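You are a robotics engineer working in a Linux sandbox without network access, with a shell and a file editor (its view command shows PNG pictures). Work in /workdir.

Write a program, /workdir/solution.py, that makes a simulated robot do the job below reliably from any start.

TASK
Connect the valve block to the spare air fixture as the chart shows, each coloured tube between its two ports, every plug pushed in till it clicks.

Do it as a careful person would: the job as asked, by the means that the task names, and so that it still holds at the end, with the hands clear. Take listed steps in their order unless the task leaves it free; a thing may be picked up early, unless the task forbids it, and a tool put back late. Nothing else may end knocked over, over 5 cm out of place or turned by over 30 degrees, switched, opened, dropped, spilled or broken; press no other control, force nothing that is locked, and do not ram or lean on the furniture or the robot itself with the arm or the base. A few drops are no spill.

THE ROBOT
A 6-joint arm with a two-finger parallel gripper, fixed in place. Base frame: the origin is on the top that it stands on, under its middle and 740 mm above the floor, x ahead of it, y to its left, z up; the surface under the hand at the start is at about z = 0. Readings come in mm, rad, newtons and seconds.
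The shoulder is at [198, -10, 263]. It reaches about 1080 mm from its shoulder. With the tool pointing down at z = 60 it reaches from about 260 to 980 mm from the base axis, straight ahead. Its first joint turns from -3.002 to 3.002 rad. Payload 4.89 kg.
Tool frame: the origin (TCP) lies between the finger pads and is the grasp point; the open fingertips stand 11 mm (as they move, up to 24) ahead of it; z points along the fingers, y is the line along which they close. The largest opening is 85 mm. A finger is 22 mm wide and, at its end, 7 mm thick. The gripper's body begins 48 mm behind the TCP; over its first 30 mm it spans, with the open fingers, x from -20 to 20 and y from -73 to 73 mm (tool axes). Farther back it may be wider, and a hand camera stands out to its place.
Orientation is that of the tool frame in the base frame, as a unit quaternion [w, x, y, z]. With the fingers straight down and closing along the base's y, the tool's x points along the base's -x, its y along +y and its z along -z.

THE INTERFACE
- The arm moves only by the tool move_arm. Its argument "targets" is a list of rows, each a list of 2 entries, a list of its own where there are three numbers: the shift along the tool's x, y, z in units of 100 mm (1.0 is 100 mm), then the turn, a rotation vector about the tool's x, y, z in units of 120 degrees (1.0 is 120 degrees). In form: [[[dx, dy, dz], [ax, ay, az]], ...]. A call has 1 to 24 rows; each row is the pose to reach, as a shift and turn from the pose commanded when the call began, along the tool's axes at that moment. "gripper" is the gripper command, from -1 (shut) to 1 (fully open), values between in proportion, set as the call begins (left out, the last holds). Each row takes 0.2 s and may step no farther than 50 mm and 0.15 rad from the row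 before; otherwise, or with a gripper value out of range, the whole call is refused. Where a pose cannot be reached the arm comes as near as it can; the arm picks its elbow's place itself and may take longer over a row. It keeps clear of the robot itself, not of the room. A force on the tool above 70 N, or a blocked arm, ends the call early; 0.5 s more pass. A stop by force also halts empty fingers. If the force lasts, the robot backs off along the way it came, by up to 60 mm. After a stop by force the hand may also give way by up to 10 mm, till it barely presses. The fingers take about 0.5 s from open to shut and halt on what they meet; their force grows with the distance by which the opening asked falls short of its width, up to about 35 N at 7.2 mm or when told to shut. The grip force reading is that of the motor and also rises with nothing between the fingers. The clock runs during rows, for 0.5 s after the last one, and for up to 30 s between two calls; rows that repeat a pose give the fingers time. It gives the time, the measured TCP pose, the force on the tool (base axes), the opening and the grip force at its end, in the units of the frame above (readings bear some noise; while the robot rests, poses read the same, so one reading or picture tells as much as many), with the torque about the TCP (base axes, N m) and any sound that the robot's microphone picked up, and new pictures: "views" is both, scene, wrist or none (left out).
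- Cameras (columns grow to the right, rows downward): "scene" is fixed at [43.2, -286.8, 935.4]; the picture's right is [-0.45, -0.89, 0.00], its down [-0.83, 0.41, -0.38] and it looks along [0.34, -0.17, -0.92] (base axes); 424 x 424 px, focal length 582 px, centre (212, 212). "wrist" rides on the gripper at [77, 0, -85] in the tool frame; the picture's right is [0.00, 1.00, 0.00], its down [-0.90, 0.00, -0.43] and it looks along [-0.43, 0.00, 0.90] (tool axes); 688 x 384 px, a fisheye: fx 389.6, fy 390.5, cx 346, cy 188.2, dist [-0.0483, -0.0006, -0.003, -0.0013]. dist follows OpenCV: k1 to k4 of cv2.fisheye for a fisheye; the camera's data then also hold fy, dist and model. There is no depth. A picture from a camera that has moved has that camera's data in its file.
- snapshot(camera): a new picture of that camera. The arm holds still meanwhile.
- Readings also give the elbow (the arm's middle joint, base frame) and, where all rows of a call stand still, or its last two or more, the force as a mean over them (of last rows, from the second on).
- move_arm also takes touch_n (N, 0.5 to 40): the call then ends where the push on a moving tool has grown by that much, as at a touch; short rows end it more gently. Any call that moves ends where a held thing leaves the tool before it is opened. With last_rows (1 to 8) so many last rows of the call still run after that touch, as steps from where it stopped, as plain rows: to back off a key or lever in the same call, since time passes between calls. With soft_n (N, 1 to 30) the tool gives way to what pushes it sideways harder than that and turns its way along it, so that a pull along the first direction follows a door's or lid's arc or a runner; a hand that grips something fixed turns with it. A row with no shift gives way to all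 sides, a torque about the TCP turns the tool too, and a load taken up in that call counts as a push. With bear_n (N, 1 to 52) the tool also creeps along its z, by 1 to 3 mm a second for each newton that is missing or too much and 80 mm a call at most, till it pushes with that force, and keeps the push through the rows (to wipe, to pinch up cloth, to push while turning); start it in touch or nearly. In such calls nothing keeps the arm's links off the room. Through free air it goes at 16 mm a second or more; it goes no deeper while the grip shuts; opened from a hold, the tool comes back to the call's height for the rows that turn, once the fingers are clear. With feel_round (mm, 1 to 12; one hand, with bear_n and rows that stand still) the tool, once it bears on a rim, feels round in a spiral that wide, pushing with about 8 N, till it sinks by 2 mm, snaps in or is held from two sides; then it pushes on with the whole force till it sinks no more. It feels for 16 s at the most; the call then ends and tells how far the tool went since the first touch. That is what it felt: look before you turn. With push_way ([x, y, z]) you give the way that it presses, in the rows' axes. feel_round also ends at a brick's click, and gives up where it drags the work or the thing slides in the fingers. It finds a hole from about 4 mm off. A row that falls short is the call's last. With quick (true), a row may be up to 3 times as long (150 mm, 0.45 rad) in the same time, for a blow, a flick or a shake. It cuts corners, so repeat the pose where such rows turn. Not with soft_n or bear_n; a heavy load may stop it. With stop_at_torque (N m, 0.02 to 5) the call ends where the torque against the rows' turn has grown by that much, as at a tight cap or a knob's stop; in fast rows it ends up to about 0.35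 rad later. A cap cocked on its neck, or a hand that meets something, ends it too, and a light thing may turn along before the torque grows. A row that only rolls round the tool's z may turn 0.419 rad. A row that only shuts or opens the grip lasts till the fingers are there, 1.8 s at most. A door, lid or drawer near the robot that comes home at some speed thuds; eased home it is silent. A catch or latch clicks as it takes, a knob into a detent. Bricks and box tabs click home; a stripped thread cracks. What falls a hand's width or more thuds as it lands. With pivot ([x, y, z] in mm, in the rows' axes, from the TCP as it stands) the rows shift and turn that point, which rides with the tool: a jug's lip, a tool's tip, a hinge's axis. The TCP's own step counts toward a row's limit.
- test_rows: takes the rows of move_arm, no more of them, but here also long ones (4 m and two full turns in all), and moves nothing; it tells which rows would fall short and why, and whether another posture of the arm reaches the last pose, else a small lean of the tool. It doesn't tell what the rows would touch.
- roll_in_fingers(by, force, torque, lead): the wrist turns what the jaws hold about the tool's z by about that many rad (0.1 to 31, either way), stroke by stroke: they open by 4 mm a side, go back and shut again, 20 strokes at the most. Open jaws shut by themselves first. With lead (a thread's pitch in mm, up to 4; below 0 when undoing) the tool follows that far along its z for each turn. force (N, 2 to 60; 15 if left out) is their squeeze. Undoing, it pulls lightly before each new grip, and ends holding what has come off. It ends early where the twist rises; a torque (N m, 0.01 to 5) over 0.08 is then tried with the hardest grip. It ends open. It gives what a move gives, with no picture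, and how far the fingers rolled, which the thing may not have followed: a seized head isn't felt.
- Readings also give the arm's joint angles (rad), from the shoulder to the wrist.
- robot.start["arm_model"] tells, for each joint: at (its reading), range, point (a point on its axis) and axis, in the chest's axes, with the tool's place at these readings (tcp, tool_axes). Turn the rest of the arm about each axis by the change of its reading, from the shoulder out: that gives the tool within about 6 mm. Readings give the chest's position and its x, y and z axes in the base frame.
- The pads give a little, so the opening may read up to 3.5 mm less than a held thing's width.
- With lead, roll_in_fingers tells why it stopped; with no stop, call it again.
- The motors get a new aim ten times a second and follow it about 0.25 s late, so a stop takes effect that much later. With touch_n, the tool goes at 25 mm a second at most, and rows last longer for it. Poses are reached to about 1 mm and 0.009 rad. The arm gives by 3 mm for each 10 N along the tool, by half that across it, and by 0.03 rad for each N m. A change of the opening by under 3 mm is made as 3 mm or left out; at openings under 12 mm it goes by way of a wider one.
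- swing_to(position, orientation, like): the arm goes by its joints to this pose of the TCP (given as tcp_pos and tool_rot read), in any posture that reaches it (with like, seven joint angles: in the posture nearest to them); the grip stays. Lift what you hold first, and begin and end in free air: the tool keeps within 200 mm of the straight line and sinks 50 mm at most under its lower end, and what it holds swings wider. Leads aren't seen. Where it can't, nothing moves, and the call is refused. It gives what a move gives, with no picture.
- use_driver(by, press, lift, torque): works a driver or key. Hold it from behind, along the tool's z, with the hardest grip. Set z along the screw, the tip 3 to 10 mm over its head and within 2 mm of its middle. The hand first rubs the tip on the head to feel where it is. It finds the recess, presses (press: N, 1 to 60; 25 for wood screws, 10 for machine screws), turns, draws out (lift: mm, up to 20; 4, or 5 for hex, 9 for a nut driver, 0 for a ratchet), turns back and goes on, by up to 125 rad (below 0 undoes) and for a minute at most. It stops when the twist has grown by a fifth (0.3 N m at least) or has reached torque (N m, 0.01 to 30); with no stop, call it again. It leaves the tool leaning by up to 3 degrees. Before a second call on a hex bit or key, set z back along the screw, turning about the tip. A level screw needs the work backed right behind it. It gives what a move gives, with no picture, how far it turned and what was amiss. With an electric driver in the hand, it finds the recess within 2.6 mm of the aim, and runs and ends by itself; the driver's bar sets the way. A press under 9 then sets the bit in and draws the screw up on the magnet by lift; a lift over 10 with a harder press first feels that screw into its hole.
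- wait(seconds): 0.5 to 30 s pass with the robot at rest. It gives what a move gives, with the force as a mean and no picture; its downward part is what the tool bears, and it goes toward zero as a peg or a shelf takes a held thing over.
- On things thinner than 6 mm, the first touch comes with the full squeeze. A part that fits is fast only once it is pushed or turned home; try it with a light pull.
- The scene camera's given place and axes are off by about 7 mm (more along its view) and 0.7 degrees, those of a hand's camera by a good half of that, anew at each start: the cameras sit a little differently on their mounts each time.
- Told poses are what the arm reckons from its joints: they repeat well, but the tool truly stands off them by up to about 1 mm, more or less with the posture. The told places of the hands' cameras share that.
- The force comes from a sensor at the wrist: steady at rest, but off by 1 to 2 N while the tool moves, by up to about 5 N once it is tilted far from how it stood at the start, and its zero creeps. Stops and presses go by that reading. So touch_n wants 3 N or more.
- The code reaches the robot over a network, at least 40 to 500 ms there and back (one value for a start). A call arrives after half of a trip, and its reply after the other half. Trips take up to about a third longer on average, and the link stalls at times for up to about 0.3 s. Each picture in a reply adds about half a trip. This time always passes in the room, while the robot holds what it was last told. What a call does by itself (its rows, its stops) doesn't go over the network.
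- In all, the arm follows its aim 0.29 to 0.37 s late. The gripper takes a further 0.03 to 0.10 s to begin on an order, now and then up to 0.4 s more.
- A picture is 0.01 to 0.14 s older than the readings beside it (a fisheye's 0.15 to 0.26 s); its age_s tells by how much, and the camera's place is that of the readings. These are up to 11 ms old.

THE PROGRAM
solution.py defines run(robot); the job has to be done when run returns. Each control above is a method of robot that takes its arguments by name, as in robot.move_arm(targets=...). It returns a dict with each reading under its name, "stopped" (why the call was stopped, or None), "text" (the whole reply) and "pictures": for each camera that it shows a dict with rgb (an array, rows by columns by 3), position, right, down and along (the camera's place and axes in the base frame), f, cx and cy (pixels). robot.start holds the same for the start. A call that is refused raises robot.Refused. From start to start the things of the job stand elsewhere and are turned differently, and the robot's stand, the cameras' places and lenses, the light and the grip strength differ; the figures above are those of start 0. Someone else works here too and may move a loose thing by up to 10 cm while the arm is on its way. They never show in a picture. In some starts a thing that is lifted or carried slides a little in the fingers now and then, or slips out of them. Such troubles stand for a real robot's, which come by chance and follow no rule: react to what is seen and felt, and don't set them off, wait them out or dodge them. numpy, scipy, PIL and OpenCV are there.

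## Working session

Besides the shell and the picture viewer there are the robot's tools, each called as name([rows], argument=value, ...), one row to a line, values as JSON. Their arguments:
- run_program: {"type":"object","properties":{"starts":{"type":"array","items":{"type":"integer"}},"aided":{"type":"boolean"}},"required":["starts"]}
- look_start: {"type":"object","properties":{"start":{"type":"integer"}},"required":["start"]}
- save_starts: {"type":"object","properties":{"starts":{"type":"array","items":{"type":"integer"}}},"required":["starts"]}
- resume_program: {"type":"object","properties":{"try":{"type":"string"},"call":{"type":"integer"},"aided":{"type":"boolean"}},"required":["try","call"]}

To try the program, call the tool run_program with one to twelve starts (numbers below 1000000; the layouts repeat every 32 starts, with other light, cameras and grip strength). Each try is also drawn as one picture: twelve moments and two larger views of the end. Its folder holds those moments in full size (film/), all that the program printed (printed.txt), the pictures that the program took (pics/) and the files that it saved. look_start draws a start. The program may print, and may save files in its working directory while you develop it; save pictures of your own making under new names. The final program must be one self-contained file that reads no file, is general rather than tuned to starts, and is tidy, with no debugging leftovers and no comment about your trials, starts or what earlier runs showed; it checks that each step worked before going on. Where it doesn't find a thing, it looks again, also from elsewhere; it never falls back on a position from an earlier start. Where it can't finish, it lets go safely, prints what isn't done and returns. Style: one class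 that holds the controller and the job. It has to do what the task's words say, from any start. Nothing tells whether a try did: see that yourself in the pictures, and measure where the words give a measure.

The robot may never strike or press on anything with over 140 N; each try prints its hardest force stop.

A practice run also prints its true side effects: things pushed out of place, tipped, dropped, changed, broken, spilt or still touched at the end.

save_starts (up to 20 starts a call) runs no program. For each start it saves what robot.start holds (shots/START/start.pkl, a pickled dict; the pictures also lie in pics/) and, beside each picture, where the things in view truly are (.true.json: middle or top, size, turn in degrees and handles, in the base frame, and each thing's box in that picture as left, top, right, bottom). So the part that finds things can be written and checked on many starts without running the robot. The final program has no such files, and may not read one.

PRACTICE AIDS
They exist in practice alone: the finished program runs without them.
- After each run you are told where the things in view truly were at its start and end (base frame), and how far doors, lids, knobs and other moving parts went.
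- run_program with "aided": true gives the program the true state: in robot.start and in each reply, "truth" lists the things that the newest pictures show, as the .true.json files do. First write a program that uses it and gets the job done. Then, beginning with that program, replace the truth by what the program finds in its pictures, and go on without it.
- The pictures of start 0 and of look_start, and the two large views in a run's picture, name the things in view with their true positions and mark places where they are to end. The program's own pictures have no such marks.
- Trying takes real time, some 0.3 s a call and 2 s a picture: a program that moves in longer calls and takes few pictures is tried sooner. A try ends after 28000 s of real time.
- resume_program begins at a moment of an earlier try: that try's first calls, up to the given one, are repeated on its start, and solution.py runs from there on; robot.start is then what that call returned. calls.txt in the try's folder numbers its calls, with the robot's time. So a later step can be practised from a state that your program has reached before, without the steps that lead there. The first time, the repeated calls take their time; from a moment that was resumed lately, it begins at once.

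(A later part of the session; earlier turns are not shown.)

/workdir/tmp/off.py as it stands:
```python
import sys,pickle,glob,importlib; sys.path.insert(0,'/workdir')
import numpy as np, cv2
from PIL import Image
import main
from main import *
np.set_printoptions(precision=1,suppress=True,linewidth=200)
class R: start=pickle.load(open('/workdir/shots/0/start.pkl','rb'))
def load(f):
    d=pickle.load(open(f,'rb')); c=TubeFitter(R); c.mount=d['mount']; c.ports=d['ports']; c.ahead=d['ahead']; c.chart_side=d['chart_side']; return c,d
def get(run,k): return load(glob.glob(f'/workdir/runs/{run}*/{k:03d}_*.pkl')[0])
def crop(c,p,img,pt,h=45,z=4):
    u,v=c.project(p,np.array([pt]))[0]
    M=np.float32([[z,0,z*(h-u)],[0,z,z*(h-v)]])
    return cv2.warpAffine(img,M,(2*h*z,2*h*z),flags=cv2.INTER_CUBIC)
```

```bash
cd /workdir && sed -n 640,930p main.py; echo -----; cat dev.py; echo ----; cat tmp/s.sh tmp/res.py tmp/e6.py
```

```text
    @property
    def heading(self):
        return self.angles[0] - 180.0 * (self.held.slant < 0)

    def carrying(self, tip, azimuth, dip):
        """The hand pose that puts the held plug's tip there, pointing that way."""
        angles = self.attitude(self.held.slant, azimuth, dip)
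        return tip - frame(angles) @ self.held.tip, angles

    def carry(self, stops, step=20.0):
        return self.holding() and self.move(stops, step=step) and self.holding()

    def put_down(self, dip=0.0):
        """Lowers the held plug till it is just over whatever lies below, and lets go."""
        if self.holding() and self.tip[2] > 20.0:
            self.move([self.carrying(at_height(self.tip, 14.0), self.heading, dip)], step=5.0, touch_n=5.0)
        self.let_go()

    def raise_tube(self):
        """Peels a loose tube off the table till it hangs from the held plug."""
        tip, azimuth, upright = self.tip, self.heading, 90.0 - abs(self.held.slant)
        back = -pointing(azimuth)
        routes = [[self.carrying(tip + 40.0 * UP, azimuth, 0.0), self.carrying(tip + 120.0 * UP + 0.3 * run * back, azimuth, 0.3 * upright),
                   self.carrying(at_height(tip + run * back, 360.0), azimuth, 0.8 * upright)] for run in (120.0, 40.0, -40.0)]
        return self.carry(next(filter(self.reachable, routes), routes[0]), step=25.0)

    # ---- plugging in

    def facing_port(self, port, azimuths, way_in):
        """The first of the hand's azimuths at which it can come in, push and draw back."""
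        for azimuth in azimuths:
            place, angles = self.carrying(port - 15.0 * UP, azimuth, 90.0)
            back = place - 35.0 * frame(angles)[:, 2]
            if self.reachable(way_in(azimuth) + [(place, angles + [0.0, 5.0, 0.0]), (back, angles + [0.0, 5.0, 0.0])]):
                return azimuth
        return None

    def press(self, force, rows=3, **options):
        """Pushes the held plug straight down; tells whether it clicked."""
        self.now = self.robot.move_arm(targets=[[[0, 0, 0], [0, 0, 0]]] * rows, push_way=(self.rot.T @ -UP).tolist(), bear_n=force, **options)
        return 'snap' in str(self.now.get('heard'))

    def holds_fast(self, unloaded):
        """Tries the plug with a light pull, given what the force sensor reads with the plug free."""
        start = self.pos[2]
        while self.holding() and unloaded - self.now['force'][2] < 4.0 and self.pos[2] < start + 10.0:
            if not self.move([(self.pos + 2.5 * UP, self.angles)], rest=3):
                break
        return self.holding() and unloaded - self.now['force'][2] >= 4.0

    def push_in(self, port, azimuth):
        """Feels the held plug into the port and pushes till it clicks; gives up where the plug has slid in the fingers."""
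        aim, spiral = port, 4.0
        for _ in range(4):
            if not self.holding() or not self.move([self.carrying(aim + 10.0 * UP, azimuth, 90.0)], step=5.0, rest=2, touch_n=6.0):
                return False
            unloaded = self.now['force'][2]
            self.move([self.carrying(aim + 1.5 * UP, azimuth, 90.0)], step=3.0, rest=1, touch_n=5.0)
            if self.tip[2] > port[2] + 6.0:
                return False
            clicked = self.press(20.0, feel_round=spiral)
            went = np.array(self.now.get('the tool went since the first touch', np.zeros(3)), float)
            slid, sank, depth = np.linalg.norm(went[:2]), -went[2], port[2] - self.tip[2]
            if not clicked and sank > 3.0 and slid < 4.0 and depth < SEATED_DEPTH + 1.5:
                clicked = any(self.holding() and self.press(force, rows=8) for force in (26.0, 34.0))
            if clicked and self.holds_fast(unloaded):
                return True
            if depth - sank > 11.0:
                return False
            if sank > 3.0 and slid > 3.5:
                # The tip has dropped off the collar's rim, so the bore lies a collar's radius back.
                aim = aim + went * [1, 1, 0] * (1.0 - 8.3 / slid)
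            elif not 3.0 < sank < 11.5:
                spiral = 7.0
            self.move([(self.pos + max(port[2] + 10.0 - self.tip[2], 5.0) * UP, self.angles)], step=3.0)
        return False

    def unplug(self, block, index):
        """Takes a seated plug by its sleeve, draws it out and lifts it till its tube hangs."""
        port, angles = self.ports[block, index], np.array([self.ahead + 180.0 * (block == FIXTURE), 38.0, 0.0])
        place = port + 19.0 * UP - frame(angles) @ [-5.0, 0.0, 15.0]
        outside = place - 45.0 * frame(angles)[:, 2]
        self.seated.discard((block, index))
        if (self.move(self.way_up() + [(at_height(outside, SAFE_Z), angles), (outside, angles)], opening=22.0)
                and self.move([(place, angles)], step=4.0, rest=2, touch_n=10.0)):
            self.grip(0.0)
            self.held = SimpleNamespace(slant=angles[1], tip=self.rot.T @ (port - SEATED_DEPTH * UP - self.pos) * [1, 0, 1])
            if self.carry([(place + 25.0 * UP, angles)], step=3.0) and self.carry([self.carrying(at_height(port, 380.0), angles[0], 75.0)]):
                return True
        self.let_go()
        return False

    def lay_loose(self, colour, end, azimuth):
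        """Lays the hanging tube straight along the table, the held plug last, with its tip at the given end."""
        if self.holding() and self.carry([(at_height(self.pos, 400.0), self.angles * [1.0, 0.2, 0.0])]):
            back = -pointing(azimuth)
            stops = [(280.0, 330.0, 0.8 * (90.0 - abs(self.held.slant))), (140.0, 150.0, 0.0), (0.0, 35.0, 0.0)]
            self.carry([self.carrying(at_height(end + run * back, z), azimuth, dip) for run, z, dip in stops])
            self.last_seen[colour] = at_height(end + 160.0 * back, 0.0)
        self.put_down()

    def lay_tied(self, anchor, azimuth):
        """Draws the held end of a half-connected tube out to the side and sets it down there."""
        if self.holding():
            stops = ((235.0, 170.0, 0.0), (262.0, 80.0, 5.0), (248.0, 45.0, 15.0))
            self.carry(self.swing(anchor, azimuth)
                       + [self.carrying(at_height(anchor + radius * pointing(azimuth), z), azimuth, dip) for radius, z, dip in stops])
        self.put_down(dip=20.0)

    def swing(self, anchor, azimuth):
        """The way up and round the tube's plugged end, over the tubes that are connected."""
        start = nearest_turn(bearing(self.tip - anchor), self.ahead)
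        stops = [(0.0, 205.0, 170.0, 20.0)] + [(part, 175.0, 250.0, 0.0) for part in np.linspace(0.0, 1.0, 5)]
        return [(self.pos + 60.0 * UP, self.angles)] + [
            self.carrying(at_height(anchor + radius * pointing(start + part * (azimuth - start)), z), self.heading + part * (azimuth - self.heading), dip)
            for part, radius, z, dip in stops]

    def find_loose(self, colour, index, top):
        """Looks for a loose tube on both sides of the blocks: (its plugs, pictures)."""
        side = 1.0 if index <= 2 else -1.0
        spots = [self.beside(FIXTURE, 30.0, along * side, 0.0) for along in (210.0, -210.0, 0.0, 380.0, -400.0)]
        for spot in ([self.last_seen[colour]] if colour in self.last_seen else []) + spots:
            pictures = self.look(spot, self.ahead + 90.0, 480.0)
            plugs = self.find_plugs(pictures, colour, spot, 330.0, top)[:2]
            if plugs:
                self.last_seen[colour] = at_height(np.mean([plug[:3] - 150.0 * pointing(plug[3]) for plug in plugs], 0), 0.0)
                return plugs, pictures
        return [], []

    def move_aside(self, colour, plugs, pictures):
        """Takes a loose tube in any way that fits and lays it where there is most room."""
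        slants = (60.0, 75.0, 90.0, 110.0, 130.0, -60.0, -90.0, -120.0)
        grasps = [grasp for grasp in (self.plan_grasp(plug, pictures, slants) for plug in plugs) if grasp]
        if not grasps:
            return
        lanes = np.arange(-170.0, -340.0, -20.0)
        views = self.look(self.beside(FIXTURE, 0.0, -250.0, 0.0), self.ahead + 90.0, 480.0)

        def taken(lane):
            points = np.array([self.beside(FIXTURE, u, lane + v, 4.0) for u in np.r_[-160:-90:5, -90:200:20] for v in range(-30, 31, 4)])
            return sum(self.gather(view, colour, points)[:, 2].sum() for view in views)

        end = self.beside(FIXTURE, -150.0, min(lanes, key=taken), 0.0)
        found = self.measure(colour, min(grasps, key=lambda grasp: grasp.cost).plug)
        grasp = found and self.plan_grasp(*found, slants)
        if grasp and self.take(colour, grasp):
            self.raise_tube()
            self.lay_loose(colour, end, self.ahead + np.copysign(180.0, grasp.slant))

    def pick_up(self, colour, index, thorough):
        """Takes a loose tube by one of its plugs and lifts it till it hangs."""
        plugs, pictures = self.find_loose(colour, index, 62.0 if thorough else 14.0)
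        grasps = [grasp for grasp in (self.plan_grasp(plug, pictures, (45.0, 52.0)) for plug in plugs) if grasp]
        for rough in sorted(grasps, key=lambda rough: rough.cost):
            found = self.measure(colour, rough.plug)
            if not found:
                return False
            grasp = self.plan_grasp(*found, (45.0, 52.0))
            if grasp and grasp.clutter < 4.0:
                break
        else:
            self.move_aside(colour, plugs, pictures)
            return False
        if not self.take(colour, grasp):
            return False
        self.taken_from[colour] = (grasp.tip, self.heading)
        if self.raise_tube():
            return True
        self.put_down()
        return False

    def plug_first_end(self, colour, index, side):
        """Plugs the hanging tube into the fixture, coming in from the side so that its other end is left lying there."""
        port, out = self.ports[FIXTURE, index], pointing(side)
        # The hanging tube turns the plug a little in the fingers.
        self.held.tip += 1.5 * pointing(0.0, self.held.slant)

        def way_in(azimuth):
            return [self.carrying(tip, azimuth, dip) for tip, dip in (
                (at_height(port + 150.0 * out, 360.0), 70.0), (port + 150.0 * out + 90.0 * UP, 90.0),
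                (port + 110.0 * out + 40.0 * UP, 90.0), (port + 25.0 * UP, 90.0))]

        turns = HAND_TURNS[index] + np.array([0.0, 8.0, -8.0, 16.0, -16.0, 24.0, -24.0, 32.0])
        azimuth = self.facing_port(port, self.ahead + 180.0 + turns, way_in)
        if azimuth is not None and self.carry(way_in(azimuth)) and self.push_in(port, azimuth):
            self.seated.add((FIXTURE, index))
            self.let_go()
        else:
            self.lay_loose(colour, *self.taken_from[colour])

    def find_tied(self, colour, index, side):
        """Looks round the fixture port for the free end of the tube in it: (plug, pictures) or None."""
        anchor = self.ports[FIXTURE, index]
        for azimuth in (side, self.ahead):
            spot = at_height(anchor + 200.0 * pointing(0.8 * azimuth + 0.2 * self.ahead), 20.0)
            pictures = self.look(spot, azimuth, 315.0)
            for plug in self.find_plugs(pictures, colour, spot, 150.0, 130.0):
                offset = plug[:3] - anchor
                if 90.0 < np.linalg.norm(offset[:2]) < 280.0 and pointing(*plug[3:]) @ pointing(bearing(offset)) > -0.3:
                    close = np.linalg.norm(plug[:3] - spot) < 80.0 and abs(nearest_turn(plug[3] - azimuth, 0.0)) < 40.0
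                    found = (plug, pictures) if close else self.measure(colour, plug)
                    if found and self.likeness(found[1], colour, found[0]) > 0.4:
                        return found
        return None

    def take_free_end(self, colour, index, side):
        """Takes the free plug of a tube that sits in the fixture; where the hand misses it, it looks once more."""
        for _ in range(2):
            found = self.find_tied(colour, index, side)
            grasp = found and self.plan_grasp(*found, (35.0, 28.0), tied=True)
            if not grasp or grasp.clutter > 12.0:
                break
            if self.take(colour, grasp):
                return True
        return False

    def plug_second_end(self, index, valve_index, side):
        """Arches the held end of a tube that sits in the fixture over into the valve block."""
        anchor, port = self.ports[FIXTURE, index], self.ports[VALVE, valve_index]
        line, span = nearest_turn(bearing(port - anchor), self.ahead), np.linalg.norm((port - anchor)[:2])

        def way_in(azimuth):
            return [self.carrying(at_height(anchor + (span + 55.0) * pointing(line), 170.0), 0.5 * (line + azimuth), 45.0),
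                    self.carrying(at_height(anchor + (span + 20.0) * pointing(line), 110.0), azimuth, 80.0),
                    self.carrying(port + 25.0 * UP, azimuth, 90.0)]

        if self.carry(self.swing(anchor, line)):
            turn = np.clip(line - self.ahead, -15.0, 15.0)
            azimuth = self.facing_port(port, [self.ahead + turn, self.ahead, self.ahead - turn], way_in)
            if azimuth is not None and self.carry(way_in(azimuth)) and self.push_in(port, azimuth):
                self.seated.add((VALVE, valve_index))
                self.let_go()
                return
        self.lay_tied(anchor, side - 0.1 * (side - self.ahead))

    # ---- the job

    def connect(self, colour, index, valve_index):
        """Works on one tube till both its plugs are seated. A free end that can't be taken is laid afresh, farther round."""
        first, second = (FIXTURE, index), (VALVE, valve_index)
        sides = cycle(self.ahead + SIDES[index] + np.sign(SIDES[index]) * np.array([0.0, 11.0, 22.0]))
        side = next(sides)
        for attempt in range(10):
            if first not in self.seated:
                if self.unplug(*second) if second in self.seated else self.pick_up(colour, index, thorough=attempt > 0):
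                    self.plug_first_end(colour, index, side)
            elif second in self.seated:
                return
            elif self.take_free_end(colour, index, side):
                self.plug_second_end(index, valve_index, side)
            elif self.unplug(*first):
                side = next(sides)
                self.plug_first_end(colour, index, side)

    def inspect(self):
        """Looks down on the blocks and strikes off each port whose bore shows, since no plug can be in it."""
        pictures = self.look(self.ports.mean((0, 1)), self.ahead + 90.0, 330.0)
        self.seated -= {port for port in self.seated if any(self.bore_pixel(picture, self.ports[port], 2.0) is not None for picture in pictures)}

    def run(self):
        if not self.survey():
            print('Not done: the valve block and the fixture were not found.')
            return
        chart = self.read_chart()
        if chart is None:
            print('Not done: the chart could not be read.')
            return
        # From the middle outwards, so that no free end has to be laid across a finished tube.
        left = order = sorted(chart, key=lambda colour: (2, 1, 0, 3, 4).index(chart[colour][0]))
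        for _ in range(3):
            for colour in left:
                self.connect(colour, *chart[colour])
            self.inspect()
            left = [colour for colour in order if not self.seated.issuperset(enumerate(chart[colour]))]
            if not left:
                break
        self.move(self.way_up(), opening=85.0)
        for colour in left:
            print(f'Not done: the {colour} tube does not join {chart[colour][1] + 1} and {"ABCDE"[chart[colour][0]]}.')


def run(robot):
    TubeFitter(robot).run()
-----


# ---------------------------------------------------------------- development wrapper
import pickle, time, traceback
np.set_printoptions(precision=1, suppress=True, linewidth=200)
import builtins
def print(*a):
    with open('log.txt','a') as f: builtins.print(*a,file=f)
    if str(a[0]).startswith(('Not done','VERDICT')): builtins.print(*a)
def brief(o):
    return [l[:110] for l in o['text'].split('\n') if l and not l.startswith(('time','tcp_pos','tool_rot','force:','wrist_t','finger','joint','elbow','chest','mean f','truth'))]
class Spy:
    def __init__(s, r): s.r=r; s.start=r.start; s.Refused=r.Refused; s.n=0; s.truth=None
    def move_arm(s, **k):
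        o=s.r.move_arm(**k); s.n+=1
        if o['stopped'] or 'out of reach' in o['text'] or o.get('heard') or 'bear_n' in k:
            print('   ! call',s.n,'t',o['time'],'pos',np.array(o['tcp_pos']),'F',o['force'],'gap',o['finger_gap'],[l for l in brief(o) if 'it sank and bears' not in l])
        return o
    def snapshot(s, **k):
        o=s.r.snapshot(**k); s.n+=1; s.truth=o.get('truth'); return o
    def test_rows(s, **k):
        s.n+=1; o=s.r.test_rows(**k); s.last=o['text']; return o
    def wait(s, **k):
        s.n+=1; return s.r.wait(**k)
class Dev(TubeFitter):
    k=0
    def snap(s):
        p=super().snap(); p['truth']=s.robot.truth; p['n']=s.robot.n; return p
    def save(s,tag,**d):
        s.k+=1
        if 'pictures' in d: d['pictures']=[{k:v for k,v in p.items() if k!='maps'} for p in d['pictures']]
        pickle.dump(dict(d,mount=s.mount,ports=s.ports,ahead=s.ahead,chart_side=s.chart_side),open(f'{s.k:03d}_{tag}.pkl','wb'))
    def true(s,pictures,colour,near):
        T=[t for p in pictures[::-1] for t in (p.get('truth') or []) if t['name']==colour+' plug']
        return min(T,key=lambda t:np.linalg.norm(t['centre']-near)) if T else None
    def err(s,pictures,colour,plug):
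        c=plug[:3]+8*pointing(*plug[3:]); t=s.true(pictures,colour,c)
        if t is None: return ''
        return 'err %s dip %.0f'%(c-t['centre'],abs(plug[4])-abs(90-t.get('tilt',0)))
    def survey(s):
        r=super().survey(); print('survey',r,s.mount,None if s.ports is None else s.ports[:,2].tolist(),round(s.ahead,1)); return r
    def chart_in(s,p):
        r=super().chart_in(p); s.save('chart',pictures=[p]); print('chart',r,s.chart_side); return r
    def find_plugs(s,pictures,colour,centre,half,top):
        r=super().find_plugs(pictures,colour,centre,half,top)
        s.save('find',pictures=pictures,colour=colour,centre=centre,half=half,top=top)
        print('  find',s.k,colour,half,'n',s.robot.n,'|'.join(' %.2f %s %s '%(s.likeness(pictures,colour,p),p.round(0),s.err(pictures,colour,p)) for p in r)); return r
    def take(s,colour,g):
        r=super().take(colour,g); s.colour=colour
        print('  take',r,'n',s.robot.n,'slant',g.slant,'kind',g.kind,'depth',g.depth,'open',g.opening,'clut %.1f'%g.clutter,'gap',s.now['finger_gap'],s.held.tip if r else '')
        return r
    def inhand(s,tag):
        p=s.snap(); sl=np.radians(s.held.slant); way=s.rot@np.array([np.sin(sl),0,np.cos(sl)]); c=s.tip-20*way
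        s.save('hand',pictures=[p],colour=s.colour,held=vars(s.held),tag_=tag)
        t=s.true([p],s.colour,c)
        if t: print('    inhand',tag,'n',s.robot.n,'true-est tool',s.rot.T@(t['centre']-c),'tilt',t.get('tilt',0),'est %.0f'%np.degrees(np.arccos(-way[2])))
    def push_in(s,port,az):
        s.inhand('over')
        r=super().push_in(port,az); print('  push',r,'n',s.robot.n,'az',round(az),'tip-port',s.tip-port,'ang',s.angles); return r
    def holds_fast(s,u):
        f=s.now['force'][2]; z=s.pos[2]; r=super().holds_fast(u); print('    pull dz %.1f'%(s.pos[2]-z),u,f,s.now['force'][2],r); return r
    def unplug(s,*a):
        print('  UNPLUG',a); r=super().unplug(*a); print('  unplugged',r); return r
    def inspect(s):
        b=set(s.seated); super().inspect(); print('inspect n',s.robot.n,'t',s.now['time'],'struck',b-s.seated)
    def look(s,*a):
        r=super().look(*a); s.pics=r
        if len(r)<3: print('  LOOK got',len(r),a)
        return r
    def plan_grasp(s,plug,*a,**k):
        r=super().plan_grasp(plug,*a,**k)
        if r is None or r.clutter>=4: print('    plan',plug.round(0),r and round(r.clutter,1))
        return r
    def still_there(s,*a):
        r=super().still_there(*a)
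        if not r: print('  NOT THERE',s.robot.n,[t['centre'] for t in s.robot.truth or [] if t['name']==a[0]+' plug'])
        return r
    def pick_up(s,c,i,thorough):
        print('== first',c,'n',s.robot.n,'t',s.now['time']); return super().pick_up(c,i,thorough)
    def take_free_end(s,c,*a):
        print('== second',c,'n',s.robot.n,'t',s.now['time']); s.colour=c; return super().take_free_end(c,*a)
    def move_aside(s,*a):
        print('  ASIDE',a[0]); return super().move_aside(*a)
    def facing_port(s,port,azs,w):
        r=super().facing_port(port,azs,w)
        if r!=azs[0]: print('  FACING',r,s.robot.last[:200])
        return r
    def lay_tied(s,*a):
        print('  LAY TIED'); return super().lay_tied(*a)
    def lay_loose(s,*a):
        print('  LAY LOOSE',a); return super().lay_loose(*a)
def verdict(c):
    T=set(); c.save('end',pictures=c.pics)
    for az in (90,200):
        p=c.snap_from(view_of(c.ports.mean((0,1)),c.ahead+az,-12.,450.))
        T|={(t['name'][:-5],)+tuple(t['centre']) for t in (p or {}).get('truth') or [] if 'plug' in t['name']}
    want={'red':(1,0),'blue':(3,1),'yellow':(0,2),'black':(4,3),'white':(2,4)}
    bad=[(k,b) for k,v in want.items() for b in (0,1) if not any(t[0]==k and np.linalg.norm(np.array(t[1:])-c.ports[b,v[b]]-[0,0,6.2])<2.2 for t in T)]
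    print('VERDICT','ok' if not bad else bad)
def run(robot):
    c=Dev(Spy(robot)); c.run(); verdict(c)
----
#!/bin/bash
# short log
grep -v "pull dz\|inhand taken" /workdir/runs/$1/log.txt | sed -e "s/; the commanded pose is now the measured one//; s/the tool went since the first touch/went/; s/true-est tool//" | cut -c1-${2:-200}

def make(robot,f,cls=None):
    d=pickle.load(open(f,'rb')); cls=cls or Dev
    c=cls.__new__(cls); c.robot=Spy(robot); c.now=robot.start; c.shoulder=np.array([60,0,263.]); c.last_seen={}; c.taken_from={}; c.missed=[]; c.seated=set()
    c.mount=d['mount']; c.ports=d['ports']; c.ahead=d['ahead']; c.chart_side=d['chart_side']; c.held=SimpleNamespace(**d['held']) if 'held' in d else None; c.colour=d.get('colour')
    return c
def where(s,tag,colour,index,side=True):
    a=s.ports[0,index]
    p=s.snap_from(view_of(s.ports.mean((0,1))+[30,40,0],s.ahead+90,-12.,400.))
    q=s.snap_from(view_of(a+[80,80,40],s.ahead+140,40.,380.)) if side else None
    T={tuple(t['centre']):t for r in (p,q) if r for t in r['truth'] if t['name']==colour+' plug' and np.linalg.norm(t['centre']-a)>30}.values()
    print('WHERE',tag,'n',s.robot.n,[(t['centre'],t.get('tilt'),'az %.0f r %.0f'%(bearing(t['centre']-a),np.linalg.norm((t['centre']-a)[:2]))) for t in T])
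    cv2.imwrite(f'w_{s.robot.n:03d}_{tag}.png',np.hstack([r['rgb'][:,100:600,::-1] for r in (p,q) if r]))
def to_hover(c,index,vi,azimuth):
    anchor,port=c.ports[0,index],c.ports[1,vi]
    line, span = nearest_turn(bearing(port - anchor), c.ahead), np.linalg.norm((port - anchor)[:2])
    c.carry(c.swing(anchor,line)+[c.carrying(at_height(anchor + (span + 55.0) * pointing(line), 170.0), 0.5 * (line + azimuth), 45.0),
                    c.carrying(at_height(anchor + (span + 20.0) * pointing(line), 110.0), azimuth, 80.0),
                    c.carrying(port + 25.0 * UP, azimuth, 90.0),c.carrying(port + 5.0 * UP, azimuth, 90.0)])
    c.robot.wait(seconds=10)
def regrasp(c,colour,index):
    f=c.find_tied(colour,index,False); g=f and c.plan_grasp(*f,(35.,28.),tied=True)
    return bool(g and c.take(colour,g))

def tr(c,tag,port,true=True):
    t=true and c.true([c.snap()],c.colour,c.tip)
    print(tag,'tip-port',c.tip-port,c.angles,'true',t and (t['centre'],t.get('tilt')),'F',c.now['force'],c.now['finger_gap'],c.now.get('heard'))
def rock(c,port,az,steps):
    at=0.
    for force,off in steps:
        shift=c.rot.T@pointing(az)*(off-at); at=off
        c.now=c.robot.r.move_arm(targets=[[(shift/100*min(k/5,1)).tolist(),[0,0,0]] for k in range(1,8)],bear_n=force,push_way=(c.rot.T@-UP).tolist()); c.robot.n+=1
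        tr(c,'   rock %d %.1f'%(force,off),port)
        if 'snap' in str(c.now.get('heard')): return True
def run(robot):
    c=make(robot,'/workdir/tmp/st5.pkl'); port=c.ports[0,2]
    for k,(force,off) in enumerate(((9.,(0,0)),(9.,(1.5,1.5)),(9.,(-4,-4)))):
        c.move([c.carrying(port+[*off,10],230.,90.)],step=3.,rest=2); c.move([c.carrying(port+[*off,1.5],230.,90.)],step=3.,rest=1,touch_n=5.)
        c.press(force,feel_round=4.); tr(c,'felt',port)
        rock(c,port,230.,((17,0),(17,2.5),(17,-2.5),(19,4.5),(19,-4.5),(25,0),(25,3),(25,-3)))
        c.move([(c.pos+30*UP,c.angles)],step=1.5)
```

```bash
cd /workdir && ls runs | tail -20; tmp/s.sh 030_start9 170 | head -150
```

```text
021_start3
022_start3
023_start3
024_start3
024_start40
026_start7
027_start7
028_start7
029_start7
030_start10
030_start3
030_start34
030_start4
030_start40
030_start5
030_start6
030_start9
031_start5
032_start5
033_start5
survey True [ 0.1 -2.3 -4.6 -0.3 -0.  -0.6] [[280.2956042854099, -545.6115846946874, 51.159517871471834], [385.05217274720746, -544.3132503157985, 55.278735795623554]] 0.
chart {'red': (1, 0), 'blue': (3, 1), 'yellow': (0, 2), 'black': (4, 3), 'white': (2, 4)} 2.0
== first white n 16 t 34.3
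  find 2 white 330.0 n 23  0.70 [ 325. -173.    6.   19.   -0.] err [-2.8 -2.1  0.2] dip 0 | 0.67 [  70. -263.    6.  200.   -0.] err [-0.3 -4.2  0.2] dip 0 
    plan [ 325. -173.    6.   19.   -0.] None
    plan [  70. -263.    6.  200.   -0.] None
  ASIDE white
    plan [  70. -263.    6.  200.   -0.] None
  find 3 white 40.0 n 43  0.94 [ 327. -171.    6.   19.   -0.] err [-0.2 -0.4  0.2] dip 0 
  take True n 50 slant 90.0 kind (90.0, 0, 0.0) depth 5.3 open 24.0 clut 0.0 gap 13.9 [27.5 -0.  19. ]
  LAY LOOSE ('white', array([ 133.8, -837.4,    0. ]), np.float64(180.69841655987966))
== first white n 60 t 103.1
  find 4 white 330.0 n 67  0.67 [ 163. -841.    6.  181.    0.] err [ 1.9 -3.   0.2] dip 0 | 0.61 [ 431. -818.    6.    8.   -0.] err [-0.9  0.7  0.2] dip 0 
    plan [ 163. -841.    6.  181.    0.] 5.4
  find 5 white 40.0 n 76  0.99 [ 431. -819.    6.    8.   -0.] err [-1.5 -0.4  0.2] dip 0 
  take True n 81 slant 45.0 kind (45.0, 0, 0.0) depth 5.3 open 24.0 clut 0.0 gap 13.9 [12.9  0.  40. ]
    inhand over n 88  [-0.8  0.6  2.6] tilt 1 est 0
   ! call 91 t 168.3 pos [ 266.9 -561.4   76.8] F [1.4, 1.2, 0.0] gap 13.9 ['went: [-2.0, -1.2, -13.8]', 'heard: snap']
  push True n 92 az 231 tip-port [ -1.4  -1.3 -11.1] ang [230.8  46.6   0.2]
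== second white n 95 t 175.0
  find 7 white 150.0 n 103  0.85 [ 373. -363.   18.   97.   35.] err [ 1.8 -0.   0.6] dip 3 
  take True n 108 slant 35.0 kind (35.0, 0, 0.0) depth 10.0 open 24.0 clut 0.1 gap 13.6 [11.2  0.  38.4]
    inhand over n 113  [-0.4 -0.1  1.9] tilt 4 est 0
   ! call 116 t 220.8 pos [ 399.7 -620.8   80.6] F [-1.5, -1.0, 1.2] gap 13.3 ['went: [2.1, -0.6, -12.7]', 'heard: snap']
  push True n 117 az -14 tip-port [ -1.   -0.8 -11.7] ang [-14.2  38.4   0.2]
== first red n 120 t 227.3
  find 9 red 330.0 n 127  0.80 [ 407. -340.    6.  350.    0.] err [0.  0.4 0.2] dip 0 | 0.77 [ 137. -301.    6.  173.    0.] err [-0.5 -3.6  0.2] dip 0 
  find 10 red 40.0 n 139  0.88 [ 138. -298.    6.  172.   -0.] err [ 0.3 -0.1  0.2] dip 0 
  take True n 144 slant 45.0 kind (45.0, 0, 0.0) depth 5.3 open 24.0 clut 0.0 gap 13.9 [13.5  0.  39.9]
    inhand over n 150  [-1.7  0.2  1.5] tilt 1 est 0
   ! call 153 t 278.8 pos [ 260.8 -517.    75.4] F [3.1, 2.4, 0.6] gap 13.9 ['went: [-2.2, -0.6, -14.2]', 'heard: snap']
  push True n 154 az 201 tip-port [ -0.6   0.4 -12. ] ang [200.5  48.8  -1.1]
== second red n 157 t 285.2
  find 12 red 150.0 n 165  0.77 [ 434. -371.   19.   59.   37.] err [ 1.3 -0.3  0.9] dip 3 
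  take True n 170 slant 35.0 kind (35.0, 0, 0.0) depth 10.0 open 24.0 clut 0.0 gap 13.6 [11.1 -0.  38.4]
    inhand over n 174  [-0.8  0.1  0.7] tilt 4 est 0
   ! call 177 t 325.9 pos [ 399.8 -468.4   80. ] F [-0.4, -1.9, 2.0] gap 13.6 ['went: [2.4, 0.6, -10.6]', 'heard: snap']
  push True n 178 az 16 tip-port [  0.7  -0.3 -12. ] ang [15.6 38.7 -0.2]
== first yellow n 181 t 332.4
  find 14 yellow 330.0 n 188  0.83 [ 365. -378.    6.    1.    0.] err [-1.  -0.1  0.2] dip 0 | 0.77 [  96. -386.    6.  183.   -0.] err [ 2.2 -3.6  0.2] dip 0 
    plan [ 365. -378.    6.    1.    0.] 4.0
  find 15 yellow 40.0 n 197  0.83 [  95. -383.    6.  182.   -0.] err [ 0.6 -0.1  0.2] dip 0 
  take True n 202 slant 45.0 kind (45.0, 0, 0.0) depth 5.3 open 24.0 clut 0.0 gap 13.9 [12.7  0.  40.6]
    inhand over n 208  [-0.7  0.1  0.9] tilt 1 est 0
   ! call 211 t 382.7 pos [ 259.6 -478.9   75.4] F [3.2, 2.2, 0.8] gap 13.9 ['went: [-2.1, 0.2, -14.2]', 'heard: snap']
  push True n 212 az 196 tip-port [  0.5   0.8 -11.4] ang [196.2  49.2  -0.1]
== second yellow n 215 t 389.4
  find 17 yellow 150.0 n 223  0.96 [ 455. -361.   18.   48.   34.] err [ 0.7 -0.6  0.4] dip 1 
  take True n 228 slant 35.0 kind (35.0, 0, 0.0) depth 10.0 open 24.0 clut 0.0 gap 13.6 [11.4 -0.  38.7]
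    inhand over n 233  [-0.8  0.1  0.5] tilt 4 est 0
   ! call 236 t 431.4 pos [ 399.6 -548.5   80.8] F [0.1, -0.5, 1.6] gap 13.6 ['went: [2.0, -0.8, -10.4]', 'heard: snap']
  push True n 237 az -14 tip-port [ -0.1  -0.4 -11.9] ang [-14.2  38.2   0.2]
== first blue n 240 t 437.5
  find 19 blue 330.0 n 247  0.75 [ 358. -693.    6.    2.    0.] err [-1.6 -0.4  0.2] dip 0 | 0.68 [  89. -703.    6.  183.   -0.] err [ 1.  -3.7  0.2] dip 0 
  find 20 blue 40.0 n 256  0.85 [  89. -700.    6.  182.   -0.] err [0.5 0.1 0.2] dip 0 
  take True n 261 slant 45.0 kind (45.0, 0, 0.0) depth 5.3 open 24.0 clut 0.0 gap 13.9 [12.3  0.  40. ]
    inhand over n 267  [-1.8 -0.1  1.6] tilt 1 est 0
   ! call 270 t 490.6 pos [ 259.5 -574.5   74.9] F [2.5, 0.6, 1.5] gap 13.9 ['went: [-3.1, 1.9, -15.2]', 'heard: snap']
  push True n 271 az 163 tip-port [ -2.    1.1 -12.2] ang [162.3  47.8  -0.2]
== second blue n 274 t 497.3
  find 22 blue 150.0 n 282  0.79 [ 433. -715.   20.  300.   40.] err [-0.9  0.5  0.9] dip 3 
  take True n 287 slant 35.0 kind (35.0, 0, 0.0) depth 10.0 open 24.0 clut 0.0 gap 13.6 [11.7 -0.  38.2]
    inhand over n 292  [-1.8  0.3  1. ] tilt 4 est 0
   ! call 295 t 542.8 pos [ 399.8 -504.7   80.1] F [-1.0, -1.6, 2.1] gap 13.3 ['went: [2.6, 0.5, -10.9]', 'heard: snap']
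  push True n 296 az 16 tip-port [  0.8  -0.5 -12.2] ang [15.2 38.7 -0.4]
== first black n 299 t 549.3
  find 24 black 330.0 n 306  0.69 [ 543. -803.    6.  344.    0.] err [0.2 3.6 0.2] dip 0 | 0.60 [ 283. -732.    6.  166.    0.] err [ 1.8 -0.1  0.2] dip 0 
    plan [ 543. -803.    6.  344.    0.] None
  find 25 black 40.0 n 314 
== first black n 314 t 568.5
  find 26 black 330.0 n 321  0.60 [ 543. -801.   14.  344.    3.] err [0.5 5.9 7.9] dip 3 | 0.56 [ 284. -733.   10.  172.   17.] err [ 3.6 -1.9  2.1] dip 17 
  find 27 black 40.0 n 330  0.66 [ 543. -806.    6.  344.   -0.] err [0.2 0.3 0.2] dip 0 
    plan [ 543. -806.    6.  344.   -0.] None
  find 28 black 40.0 n 338 
== first black n 338 t 616.0
  find 29 black 330.0 n 345  0.68 [ 542. -803.   11.  337.   18.] err [-0.6  3.5  2.7] dip 18 | 0.55 [ 285. -733.   10.  172.   16.] err [ 4.2 -1.7  2. ] dip 16 
  find 30 black 40.0 n 354  0.40 [ 280. -731.    6.  166.   -0.] err [-0.5  0.6  0.2] dip 0 
  take True n 359 slant 45.0 kind (45.0, 0, 0.0) depth 5.3 open 24.0 clut 0.0 gap 13.9 [12.4  0.  40.5]
    inhand over n 365  [-3.  -0.1  0.7] tilt 2 est 0
   ! call 368 t 674.3 pos [ 258.9 -611.6   73.6] F [3.2, 0.1, 2.8] gap 13.9 ['went: [-4.6, 1.7, -15.7]', 'heard: snap']
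  push True n 369 az 166 tip-port [ -1.9   0.8 -13.8] ang [165.4  48.7  -0.4]
== second black n 372 t 681.0
  find 32 black 150.0 n 380  0.74 [ 452. -733.   14.  322.   42.] err [ 1.  -0.8 -5.3] dip 3 
  take True n 385 slant 35.0 kind (35.0, 0, 0.0) depth 10.0 open 24.0 clut 0.0 gap 13.9 [11.4 -0.  38.8]
    inhand over n 390  [-0.2  0.4 -5.4] tilt 3 est 0
   ! call 393 t 725.8 pos [ 403.4 -574.5   76.7] F [-0.8, -0.4, 2.0] gap 13.9 ['went: [5.2, 2.1, -14.2]']
   ! call 397 t 735.8 pos [ 394.5 -577.8   80.8] F [-0.6, -2.1, 2.3] gap 13.9 ['went: [0.4, 0.3, -8.5]']
   ! call 398 t 738.1 pos [ 394.9 -577.8   80.4] F [-6.3, 5.2, 25.4] gap 13.9 []
   ! call 399 t 740.4 pos [ 395.3 -578.1   78.6] F [-8.6, 8.8, 34.7] gap 13.6 []
   ! call 401 t 744.0 pos [ 394.5 -578.4   83.1] F [-1.4, 0.8, 7.1] gap 13.6 ['stopped in row 3: the force on the tool changed by as much as was asked; the commanded pose
  push False n 401 az 16 tip-port [ -4.2  -1.8 -10.2] ang [16.3 36.2  0.4]
  LAY TIED
== second black n 407 t 759.6
  find 34 black 150.0 n 414  0.67 [ 452. -747.   11.  323.   33.] err [ 0.3 -0.6 -5.3] dip 3 
  take True n 419 slant 35.0 kind (35.0, 0, 0.0) depth 10.0 open 24.0 clut 0.0 gap 13.3 [11.4 -0.  38.2]
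    inhand over n 424  [-0.2 -0.4 -5.2] tilt 4 est 0
   ! call 427 t 798.0 pos [ 402.8 -576.1   76.8] F [0.0, -1.3, 2.1] gap 13.3 ['went: [4.9, 0.8, -14.0]']
   ! call 431 t 809.1 pos [ 393.8 -578.7   81.4] F [-0.1, -1.4, 2.6] gap 13.3 ['went: [-0.9, -1.5, -9.0]']
   ! call 432 t 811.4 pos [ 394.2 -578.7   81. ] F [-6.7, 5.9, 25.8] gap 13.3 []
   ! call 433 t 813.7 pos [ 394.8 -578.7   80.4] F [-5.5, 9.1, 32.6] gap 13.3 []
   ! call 437 t 823.7 pos [ 394.5 -578.3   81. ] F [-0.8, -2.1, 2.3] gap 12.8 ['went: [0.5, -0.1, -7.8]']
   ! call 438 t 826.0 pos [ 394.9 -578.4   80.6] F [-7.1, 6.1, 25.5] gap 12.8 []
   ! call 439 t 828.3 pos [ 395.4 -578.4   80.5] F [-6.6, 9.2, 32.9] gap 12.8 []
   ! call 443 t 837.4 pos [ 394.9 -577.9   80.9] F [-0.4, -1.3, 2.2] gap 12.5 ['went: [0.7, 0.2, -6.7]']
   ! call 444 t 839.8 pos [ 395.2 -577.9   80.7] F [-5.6, 5.2, 25.6] gap 12.5 []
   ! call 445 t 842.1 pos [ 395.4 -577.9   80.4] F [-8.2, 7.3, 33.3] gap 12.5 []
  push False n 446 az 16 tip-port [-3.5 -1.5 -3.4] ang [15.9 36.1 -0.3]
  LAY TIED
== second black n 452 t 860.3
  find 36 black 150.0 n 459  0.71 [ 451. -747.   11.  322.   33.] err [ 1.  -0.4 -5.5] dip 3 
  take True n 464 slant 35.0 kind (35.0, 0, 0.0) depth 10.0 open 24.0 clut 0.0 gap 13.3 [10.8 -0.  38.4]
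    inhand over n 469  [-0.2  0.1 -5.4] tilt 4 est 0
   ! call 472 t 900.2 pos [ 403.  -574.4   76.7] F [-0.4, -0.8, 2.7] gap 13.3 ['went: [4.4, 1.9, -14.1]']
   ! call 476 t 911.6 pos [ 394.4 -578.5   81.1] F [0.3, -1.0, 2.8] gap 13.3 ['went: [-1.2, -0.3, -9.2]']
   ! call 477 t 914.0 pos [ 394.7 -578.5   80.8] F [-5.2, 5.8, 25.4] gap 13.3 []
   ! call 478 t 916.3 pos [ 395.4 -578.5   79.9] F [-5.2, 9.1, 33.4] gap 12.8 []
   ! call 482 t 926.1 pos [ 394.9 -578.3   80.6] F [-1.3, -1.5, 2.6] gap 12.8 ['went: [0.3, 0.2, -8.0]']
   ! call 483 t 928.4 pos [ 395.3 -578.4   80.3] F [-6.6, 6.2, 25.6] gap 12.5 []
   ! call 484 t 930.8 pos [ 395.6 -578.2   80.1] F [-9.1, 9.0, 35.3] gap 12.5 []
   ! call 488 t 940.8 pos [ 395.5 -578.1   80.9] F [-0.7, -1.2, 2.3] gap 12.5 ['went: [0.3, 0.2, -8.1]']
   ! call 489 t 943.1 pos [ 395.9 -578.1   80.6] F [-6.6, 6.3, 25.5] gap 12.5 []
   ! call 490 t 945.4 pos [ 396.  -578.1   80.5] F [-8.5, 8.6, 33.1] gap 12.5 []
  push False n 491 az 16 tip-port [-3.7 -1.6 -3.7] ang [15.8 36.3  0.5]
  LAY TIED
== second black n 497 t 963.7
  find 38 black 150.0 n 504  0.37 [ 451. -747.   17.  321.   33.] err [ 0.3 -0.7  1.1] dip 3 
  find 39 black 150.0 n 511  0.56 [ 452. -749.    9.  320.   33.] err [ 1.5 -3.3 -7.4] dip 3 
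  find 40 black 40.0 n 518  0.68 [ 451. -747.   11.  321.   33.] err [-0.1 -0.8 -5.1] dip 3 
  take True n 523 slant 35.0 kind (35.0, 0, 0.0) depth 10.0 open 24.0 clut 0.0 gap 13.3 [11.5 -0.  38.5]
    inhand over n 528  [ 0.6  0.2 -5.1] tilt 3 est 0
   ! call 531 t 1023.8 pos [ 394.4 -578.    81.2] F [-0.3, -1.9, 3.1] gap 13.3 ['went: [-3.4, -0.9, -10.0]']
   ! call 532 t 1026.1 pos [ 394.8 -578.    80.9] F [-4.8, 5.7, 25.4] gap 13.3 []
   ! call 533 t 1028.4 pos [ 395.4 -578.    79.9] F [-5.0, 9.0, 32.9] gap 13.3 []
   ! call 537 t 1052.6 pos [ 411.5 -573.2   73.6] F [-12.2, 2.2, 10.2] gap 12.8 ['went: [8.8, 2.6, -3.5]']
  push False n 537 az 16 tip-port [ 12.4   3.6 -19.4] ang [17.3 37.1  1.1]
  LAY TIED
== second black n 543 t 1068.5
  find 42 black 150.0 n 550  0.70 [ 452. -745.   11.  322.   33.] err [ 0.4 -0.6 -5.3] dip 3 
  take True n 555 slant 35.0 kind (35.0, 0, 0.0) depth 10.0 open 24.0 clut 0.0 gap 13.3 [11.5 -0.  38.8]
    inhand over n 560  [ 0.1  0.3 -5.8] tilt 4 est 0
   ! call 563 t 1105.6 pos [ 394.4 -578.2   81.6] F [0.2, -1.9, 2.7] gap 13.3 ['went: [-2.9, -1.5, -10.1]']
   ! call 564 t 1108.0 pos [ 394.8 -578.2   81.2] F [-5.0, 5.6, 25.3] gap 13.3 []
   ! call 565 t 1110.3 pos [ 395.5 -578.5   79.9] F [-5.2, 9.3, 33.3] gap 13.3 []
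   ! call 569 t 1123.0 pos [ 403.1 -574.9   77.1] F [0.1, -0.6, 1.7] gap 12.5 ['went: [5.0, 1.7, -14.2]']
   ! call 573 t 1133.1 pos [ 395.3 -577.8   81.1] F [-1.4, -2.0, 2.7] gap 12.5 ['went: [0.6, 0.3, -8.9]']
   ! call 574 t 1135.4 pos [ 395.7 -577.9   80.7] F [-6.1, 6.5, 25.8] gap 12.5 []
   ! call 575 t 1137.7 pos [ 395.8 -578.    80.4] F [-8.2, 8.9, 33.2] gap 12.5 []
   ! call 579 t 1147.7 pos [ 395.  -577.9   80.8] F [-0.2, -2.4, 3.1] gap 12.5 ['went: [0.2, 0.4, -9.3]']
   ! call 580 t 1150.0 pos [ 395.4 -577.9   80.5] F [-5.8, 5.8, 25.5] gap 12.5 []
   ! call 581 t 1152.3 pos [ 395.5 -577.9   80.3] F [-8.0, 8.5, 33.4] gap 12.5 []
```

```bash
cd /workdir && tmp/s.sh 030_start9 170 | tail -n +151 | grep -v "! call"; for s in 10 3 34 4 40 6; do echo "#### $s"; tmp/s.sh 030_start$s 150 | grep -v "snap'\]" | grep -v "^== \|^  find\|take True\|push True\|inhand over\|^chart"; done
```

```text
  push False n 582 az 16 tip-port [-3.7 -1.3 -2.9] ang [15.6 36.8 -0.1]
  LAY TIED
== second black n 588 t 1170.4
  find 44 black 150.0 n 595  0.69 [ 452. -746.   11.  321.   33.] err [-0.  -0.7 -5.2] dip 3 
  take True n 600 slant 35.0 kind (35.0, 0, 0.0) depth 10.0 open 24.0 clut 0.0 gap 13.3 [10.8 -0.  38.3]
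    inhand over n 605  [ 0.2  0.1 -5.5] tilt 3 est 0
  push False n 627 az 16 tip-port [-3.9 -1.6 -3. ] ang [15.4 36.6  0.5]
  LAY TIED
== second black n 633 t 1275.4
  find 46 black 150.0 n 640  0.64 [ 451. -746.   11.  321.   34.] err [ 0.3 -0.4 -5.3] dip 3 
  take True n 645 slant 35.0 kind (35.0, 0, 0.0) depth 10.0 open 24.0 clut 0.0 gap 13.3 [11.2  0.  38.3]
    inhand over n 650  [ 0.7 -0.3 -4.7] tilt 4 est 0
  push False n 672 az 16 tip-port [-3.7 -1.4 -3.8] ang [15.3 35.4 -0.1]
  LAY TIED
inspect n 685 t 1385.8 struck set()
== second black n 685 t 1385.8
  find 48 black 150.0 n 692  0.44 [ 452. -745.   17.  321.   33.] err [ 0.3 -0.4  1. ] dip 3 
  take True n 697 slant 35.0 kind (35.0, 0, 0.0) depth 10.0 open 24.0 clut 0.0 gap 13.3 [10.5 -0.  38.6]
    inhand over n 702  [-2.   0.5  0.3] tilt 3 est 0
  push True n 706 az 16 tip-port [  0.2  -0.  -12.9] ang [15.6 37.8  0.9]
inspect n 716 t 1439.0 struck set()
VERDICT [('white', 1)]
#### 10
survey True [-0.7 -1.6 -2.7  0.4  0.2  0.6] [[279.84667319177805, -545.9686196527847, 53.00019203621542], [384.6538082527861, -546.1085514552846, 56.8
    plan [ 334. -343.    6.  354.    0.] 4.8
   ! call 73 t 143.7 pos [ 398.9 -621.3   87.8] F [0.5, -0.7, -0.1] gap 12.4 ['went: [0.9, 0.1, -6.0]']
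   ! call 74 t 146.1 pos [ 399.3 -621.5   87.5] F [-4.6, 5.4, 26.9] gap 12.4 []
   ! call 75 t 148.4 pos [ 399.7 -621.4   87.1] F [-5.1, 6.7, 32.0] gap 12.4 []
   ! call 77 t 151.5 pos [ 399.  -621.3   91.6] F [1.5, -0.2, 2.0] gap 12.4 ['stopped in row 3: the force on the tool changed by as much as was asked;
  push False n 77 az -15 tip-port [ 1.5  0.2 -2.7] ang [-15.7  35.2  -0.2]
  LAY TIED
   ! call 103 t 206.4 pos [ 399.4 -622.    88.7] F [0.1, -1.0, 1.3] gap 13.6 ['went: [0.7, -0.2, -7.1]']
   ! call 104 t 208.8 pos [ 399.7 -622.3   88.3] F [-2.8, 5.1, 25.5] gap 13.6 []
   ! call 145 t 281.3 pos [ 260.  -517.4   78.7] F [0.0, -0.8, 2.8] gap 14.0 ['went: [-2.6, -1.1, -10.1]']
   ! call 146 t 283.7 pos [ 260.2 -517.8   77.6] F [2.8, 4.3, 24.0] gap 14.0 []
    plan [  82. -487.    6.  206.    0.] 17.1
    plan [  85. -681.    6.  176.    0.] 4.3
   ! call 295 t 568.5 pos [ 398.9 -505.9   84.2] F [1.2, -1.9, -0.3] gap 13.6 ['went: [1.5, 0.7, -9.8]']
inspect n 370 t 708.5 struck set()
VERDICT ok
#### 3
survey True [-1.2  0.4 -1.  -0.2 -0.2 -0.3] [[280.4504283943018, -545.197338275494, 53.17011533291384], [385.50692946464943, -545.0231477145153, 57.10
    plan [ 221. -238.    6.  184.    0.] 33.6
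    plan [ 421. -380.   15.   64.   27.] 24.9
  UNPLUG (0, 2)
   ! call 67 t 142.6 pos [ 266.7 -544.9  105.8] F [1.5, -0.2, -0.3] gap 13.7 ['heard: pop']
  unplugged True
    plan [ 156. -236.    6.  165.   -0.] None
    plan [ 171. -327.    6.  167.   -0.] 4.3
    plan [ 431. -395.    6.  348.   -0.] 5.2
    plan [ 433. -684.    6.    9.    0.] None
    plan [ 165. -723.    6.  188.    0.] 4.5
   ! call 245 t 491.2 pos [ 224.2 -715.1  224.3] F [-0.5, 0.4, -1.2] gap 0.0 ['heard: thud', 'stopped in row 10: the held thing left the tool']
    plan [ 414. -686.    6.    8.    0.] 9.8
    plan [ 146. -725.    7.  192.    9.] 9.6
inspect n 374 t 748.4 struck set()
VERDICT ok
#### 34
survey True [ 1.8 -0.8  1.7 -0.3  0.   0.1] [[280.05261677673354, -545.5995924784236, 52.6730191043984], [385.07478537458263, -545.1031571790298, 56.7
    plan [ 125. -270.    6.  171.    0.] None
  take False n 96 slant 45.0 kind (45.0, 0, 0.0) depth 5.3 open 24.0 clut 0.0 gap 23.6 
    plan [ 126. -269.   12.  174.   20.] None
    plan [ 425. -363.    6.   11.   -0.] 4.2
    plan [ 363. -786.    6.  347.    0.] 7.4
    plan [ 100. -724.    6.  167.    0.] 10.3
    plan [ 442. -683.    6.    7.   -0.] None
inspect n 338 t 723.9 struck set()
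VERDICT ok
#### 4
survey True [-1.   0.4 -0.9 -0.1  0.   0.1] [[280.55755497372013, -544.7242527556331, 52.79079133973116], [385.48397891235095, -545.4572635395486, 56.
    plan [ 277. -352.    6.  199.    0.] 27.1
    plan [ 406. -375.   19.   55.   39.] 8.8
    plan [ 115. -703.    6.  156.   -0.] 4.2
    plan [ 162. -790.    6.  179.    0.] 8.4
inspect n 318 t 622.8 struck set()
VERDICT ok
#### 40
survey True [-0.6 -3.2 -1.5 -0.4 -0.1  0. ] [[278.9408568480191, -544.5856991140818, 52.41375081059277], [383.9925053833206, -544.7127841861961, 56.33
    plan [ 442. -402.    6.   -1.    0.] None
    plan [ 171. -401.    6.  180.    0.] 5.1
    plan [ 371. -360.   23.   68.   41.] 6.5
    plan [  93. -287.    6.  180.    0.] None
    plan [ 390. -351.    6.  354.   -0.] 5.1
    plan [ 393. -798.    6.  350.    0.] 9.9
    plan [ 131. -734.    6.  168.    0.] 9.8
    plan [ 175. -790.    6.  190.    0.] 6.2
    plan [ 439. -731.    6.   12.    0.] 4.4
inspect n 316 t 633.6 struck set()
VERDICT ok
#### 6
survey True [ 0.   1.  -4.2 -0.3  0.1  0.1] [[279.330336247737, -494.3039120164073, 52.79586000417628], [383.87875689636286, -494.0886527051119, 56.66
    plan [ 193. -317.    6.  183.    0.] 4.1
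    plan [ 461. -310.    6.    3.   -0.] 5.0
    plan [ 114. -736.    6.  191.    0.] 7.5
    plan [ 380. -688.    6.   10.   -0.] 8.8
    plan [ 164. -777.    6.  184.    0.] 9.2
    plan [ 434. -762.    6.    3.    0.] 7.8
   ! call 308 t 599.3 pos [ 401.3 -523.5   77.8] F [0.9, -1.0, 1.1] gap 14.1 ['went: [4.7, 2.8, -14.9]']
   ! call 312 t 611.7 pos [ 392.4 -529.    81.9] F [1.0, -0.8, 1.5] gap 14.1 ['went: [-1.4, -0.5, -9.7]']
inspect n 328 t 635.6 struck set()
VERDICT ok
```

```bash
cd /workdir && cat tmp/pk.py; python3 tmp/pk.py 3 0.7 030_start9:34 030_start9:35 030_start9:25 2>&1 | tail -3
```

```text
import sys; sys.path.insert(0,'/workdir/tmp')
from off import *
# usage: pk.py cols scale run:k[:i] ...
ims=[]
for a in sys.argv[3:]:
    a=a.split(':'); c,d=get(a[0],int(a[1]))
    for i,p in enumerate(d['pictures']):
        if len(a)<3 or str(i) in a[2]:
            im=p['rgb'].copy(); cv2.putText(im,'%s:%s:%d'%(a[0],a[1],i),(3,14),0,0.5,(255,0,255),1); ims.append(cv2.resize(im,None,fx=float(sys.argv[2]),fy=float(sys.argv[2]),interpolation=cv2.INTER_AREA))
n=int(sys.argv[1]); ims+=[ims[0]*0]*(-len(ims)%n)
Image.fromarray(np.vstack([np.hstack(ims[i:i+n]) for i in range(0,len(ims),n)])).save('/workdir/tmp/a.png')
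```

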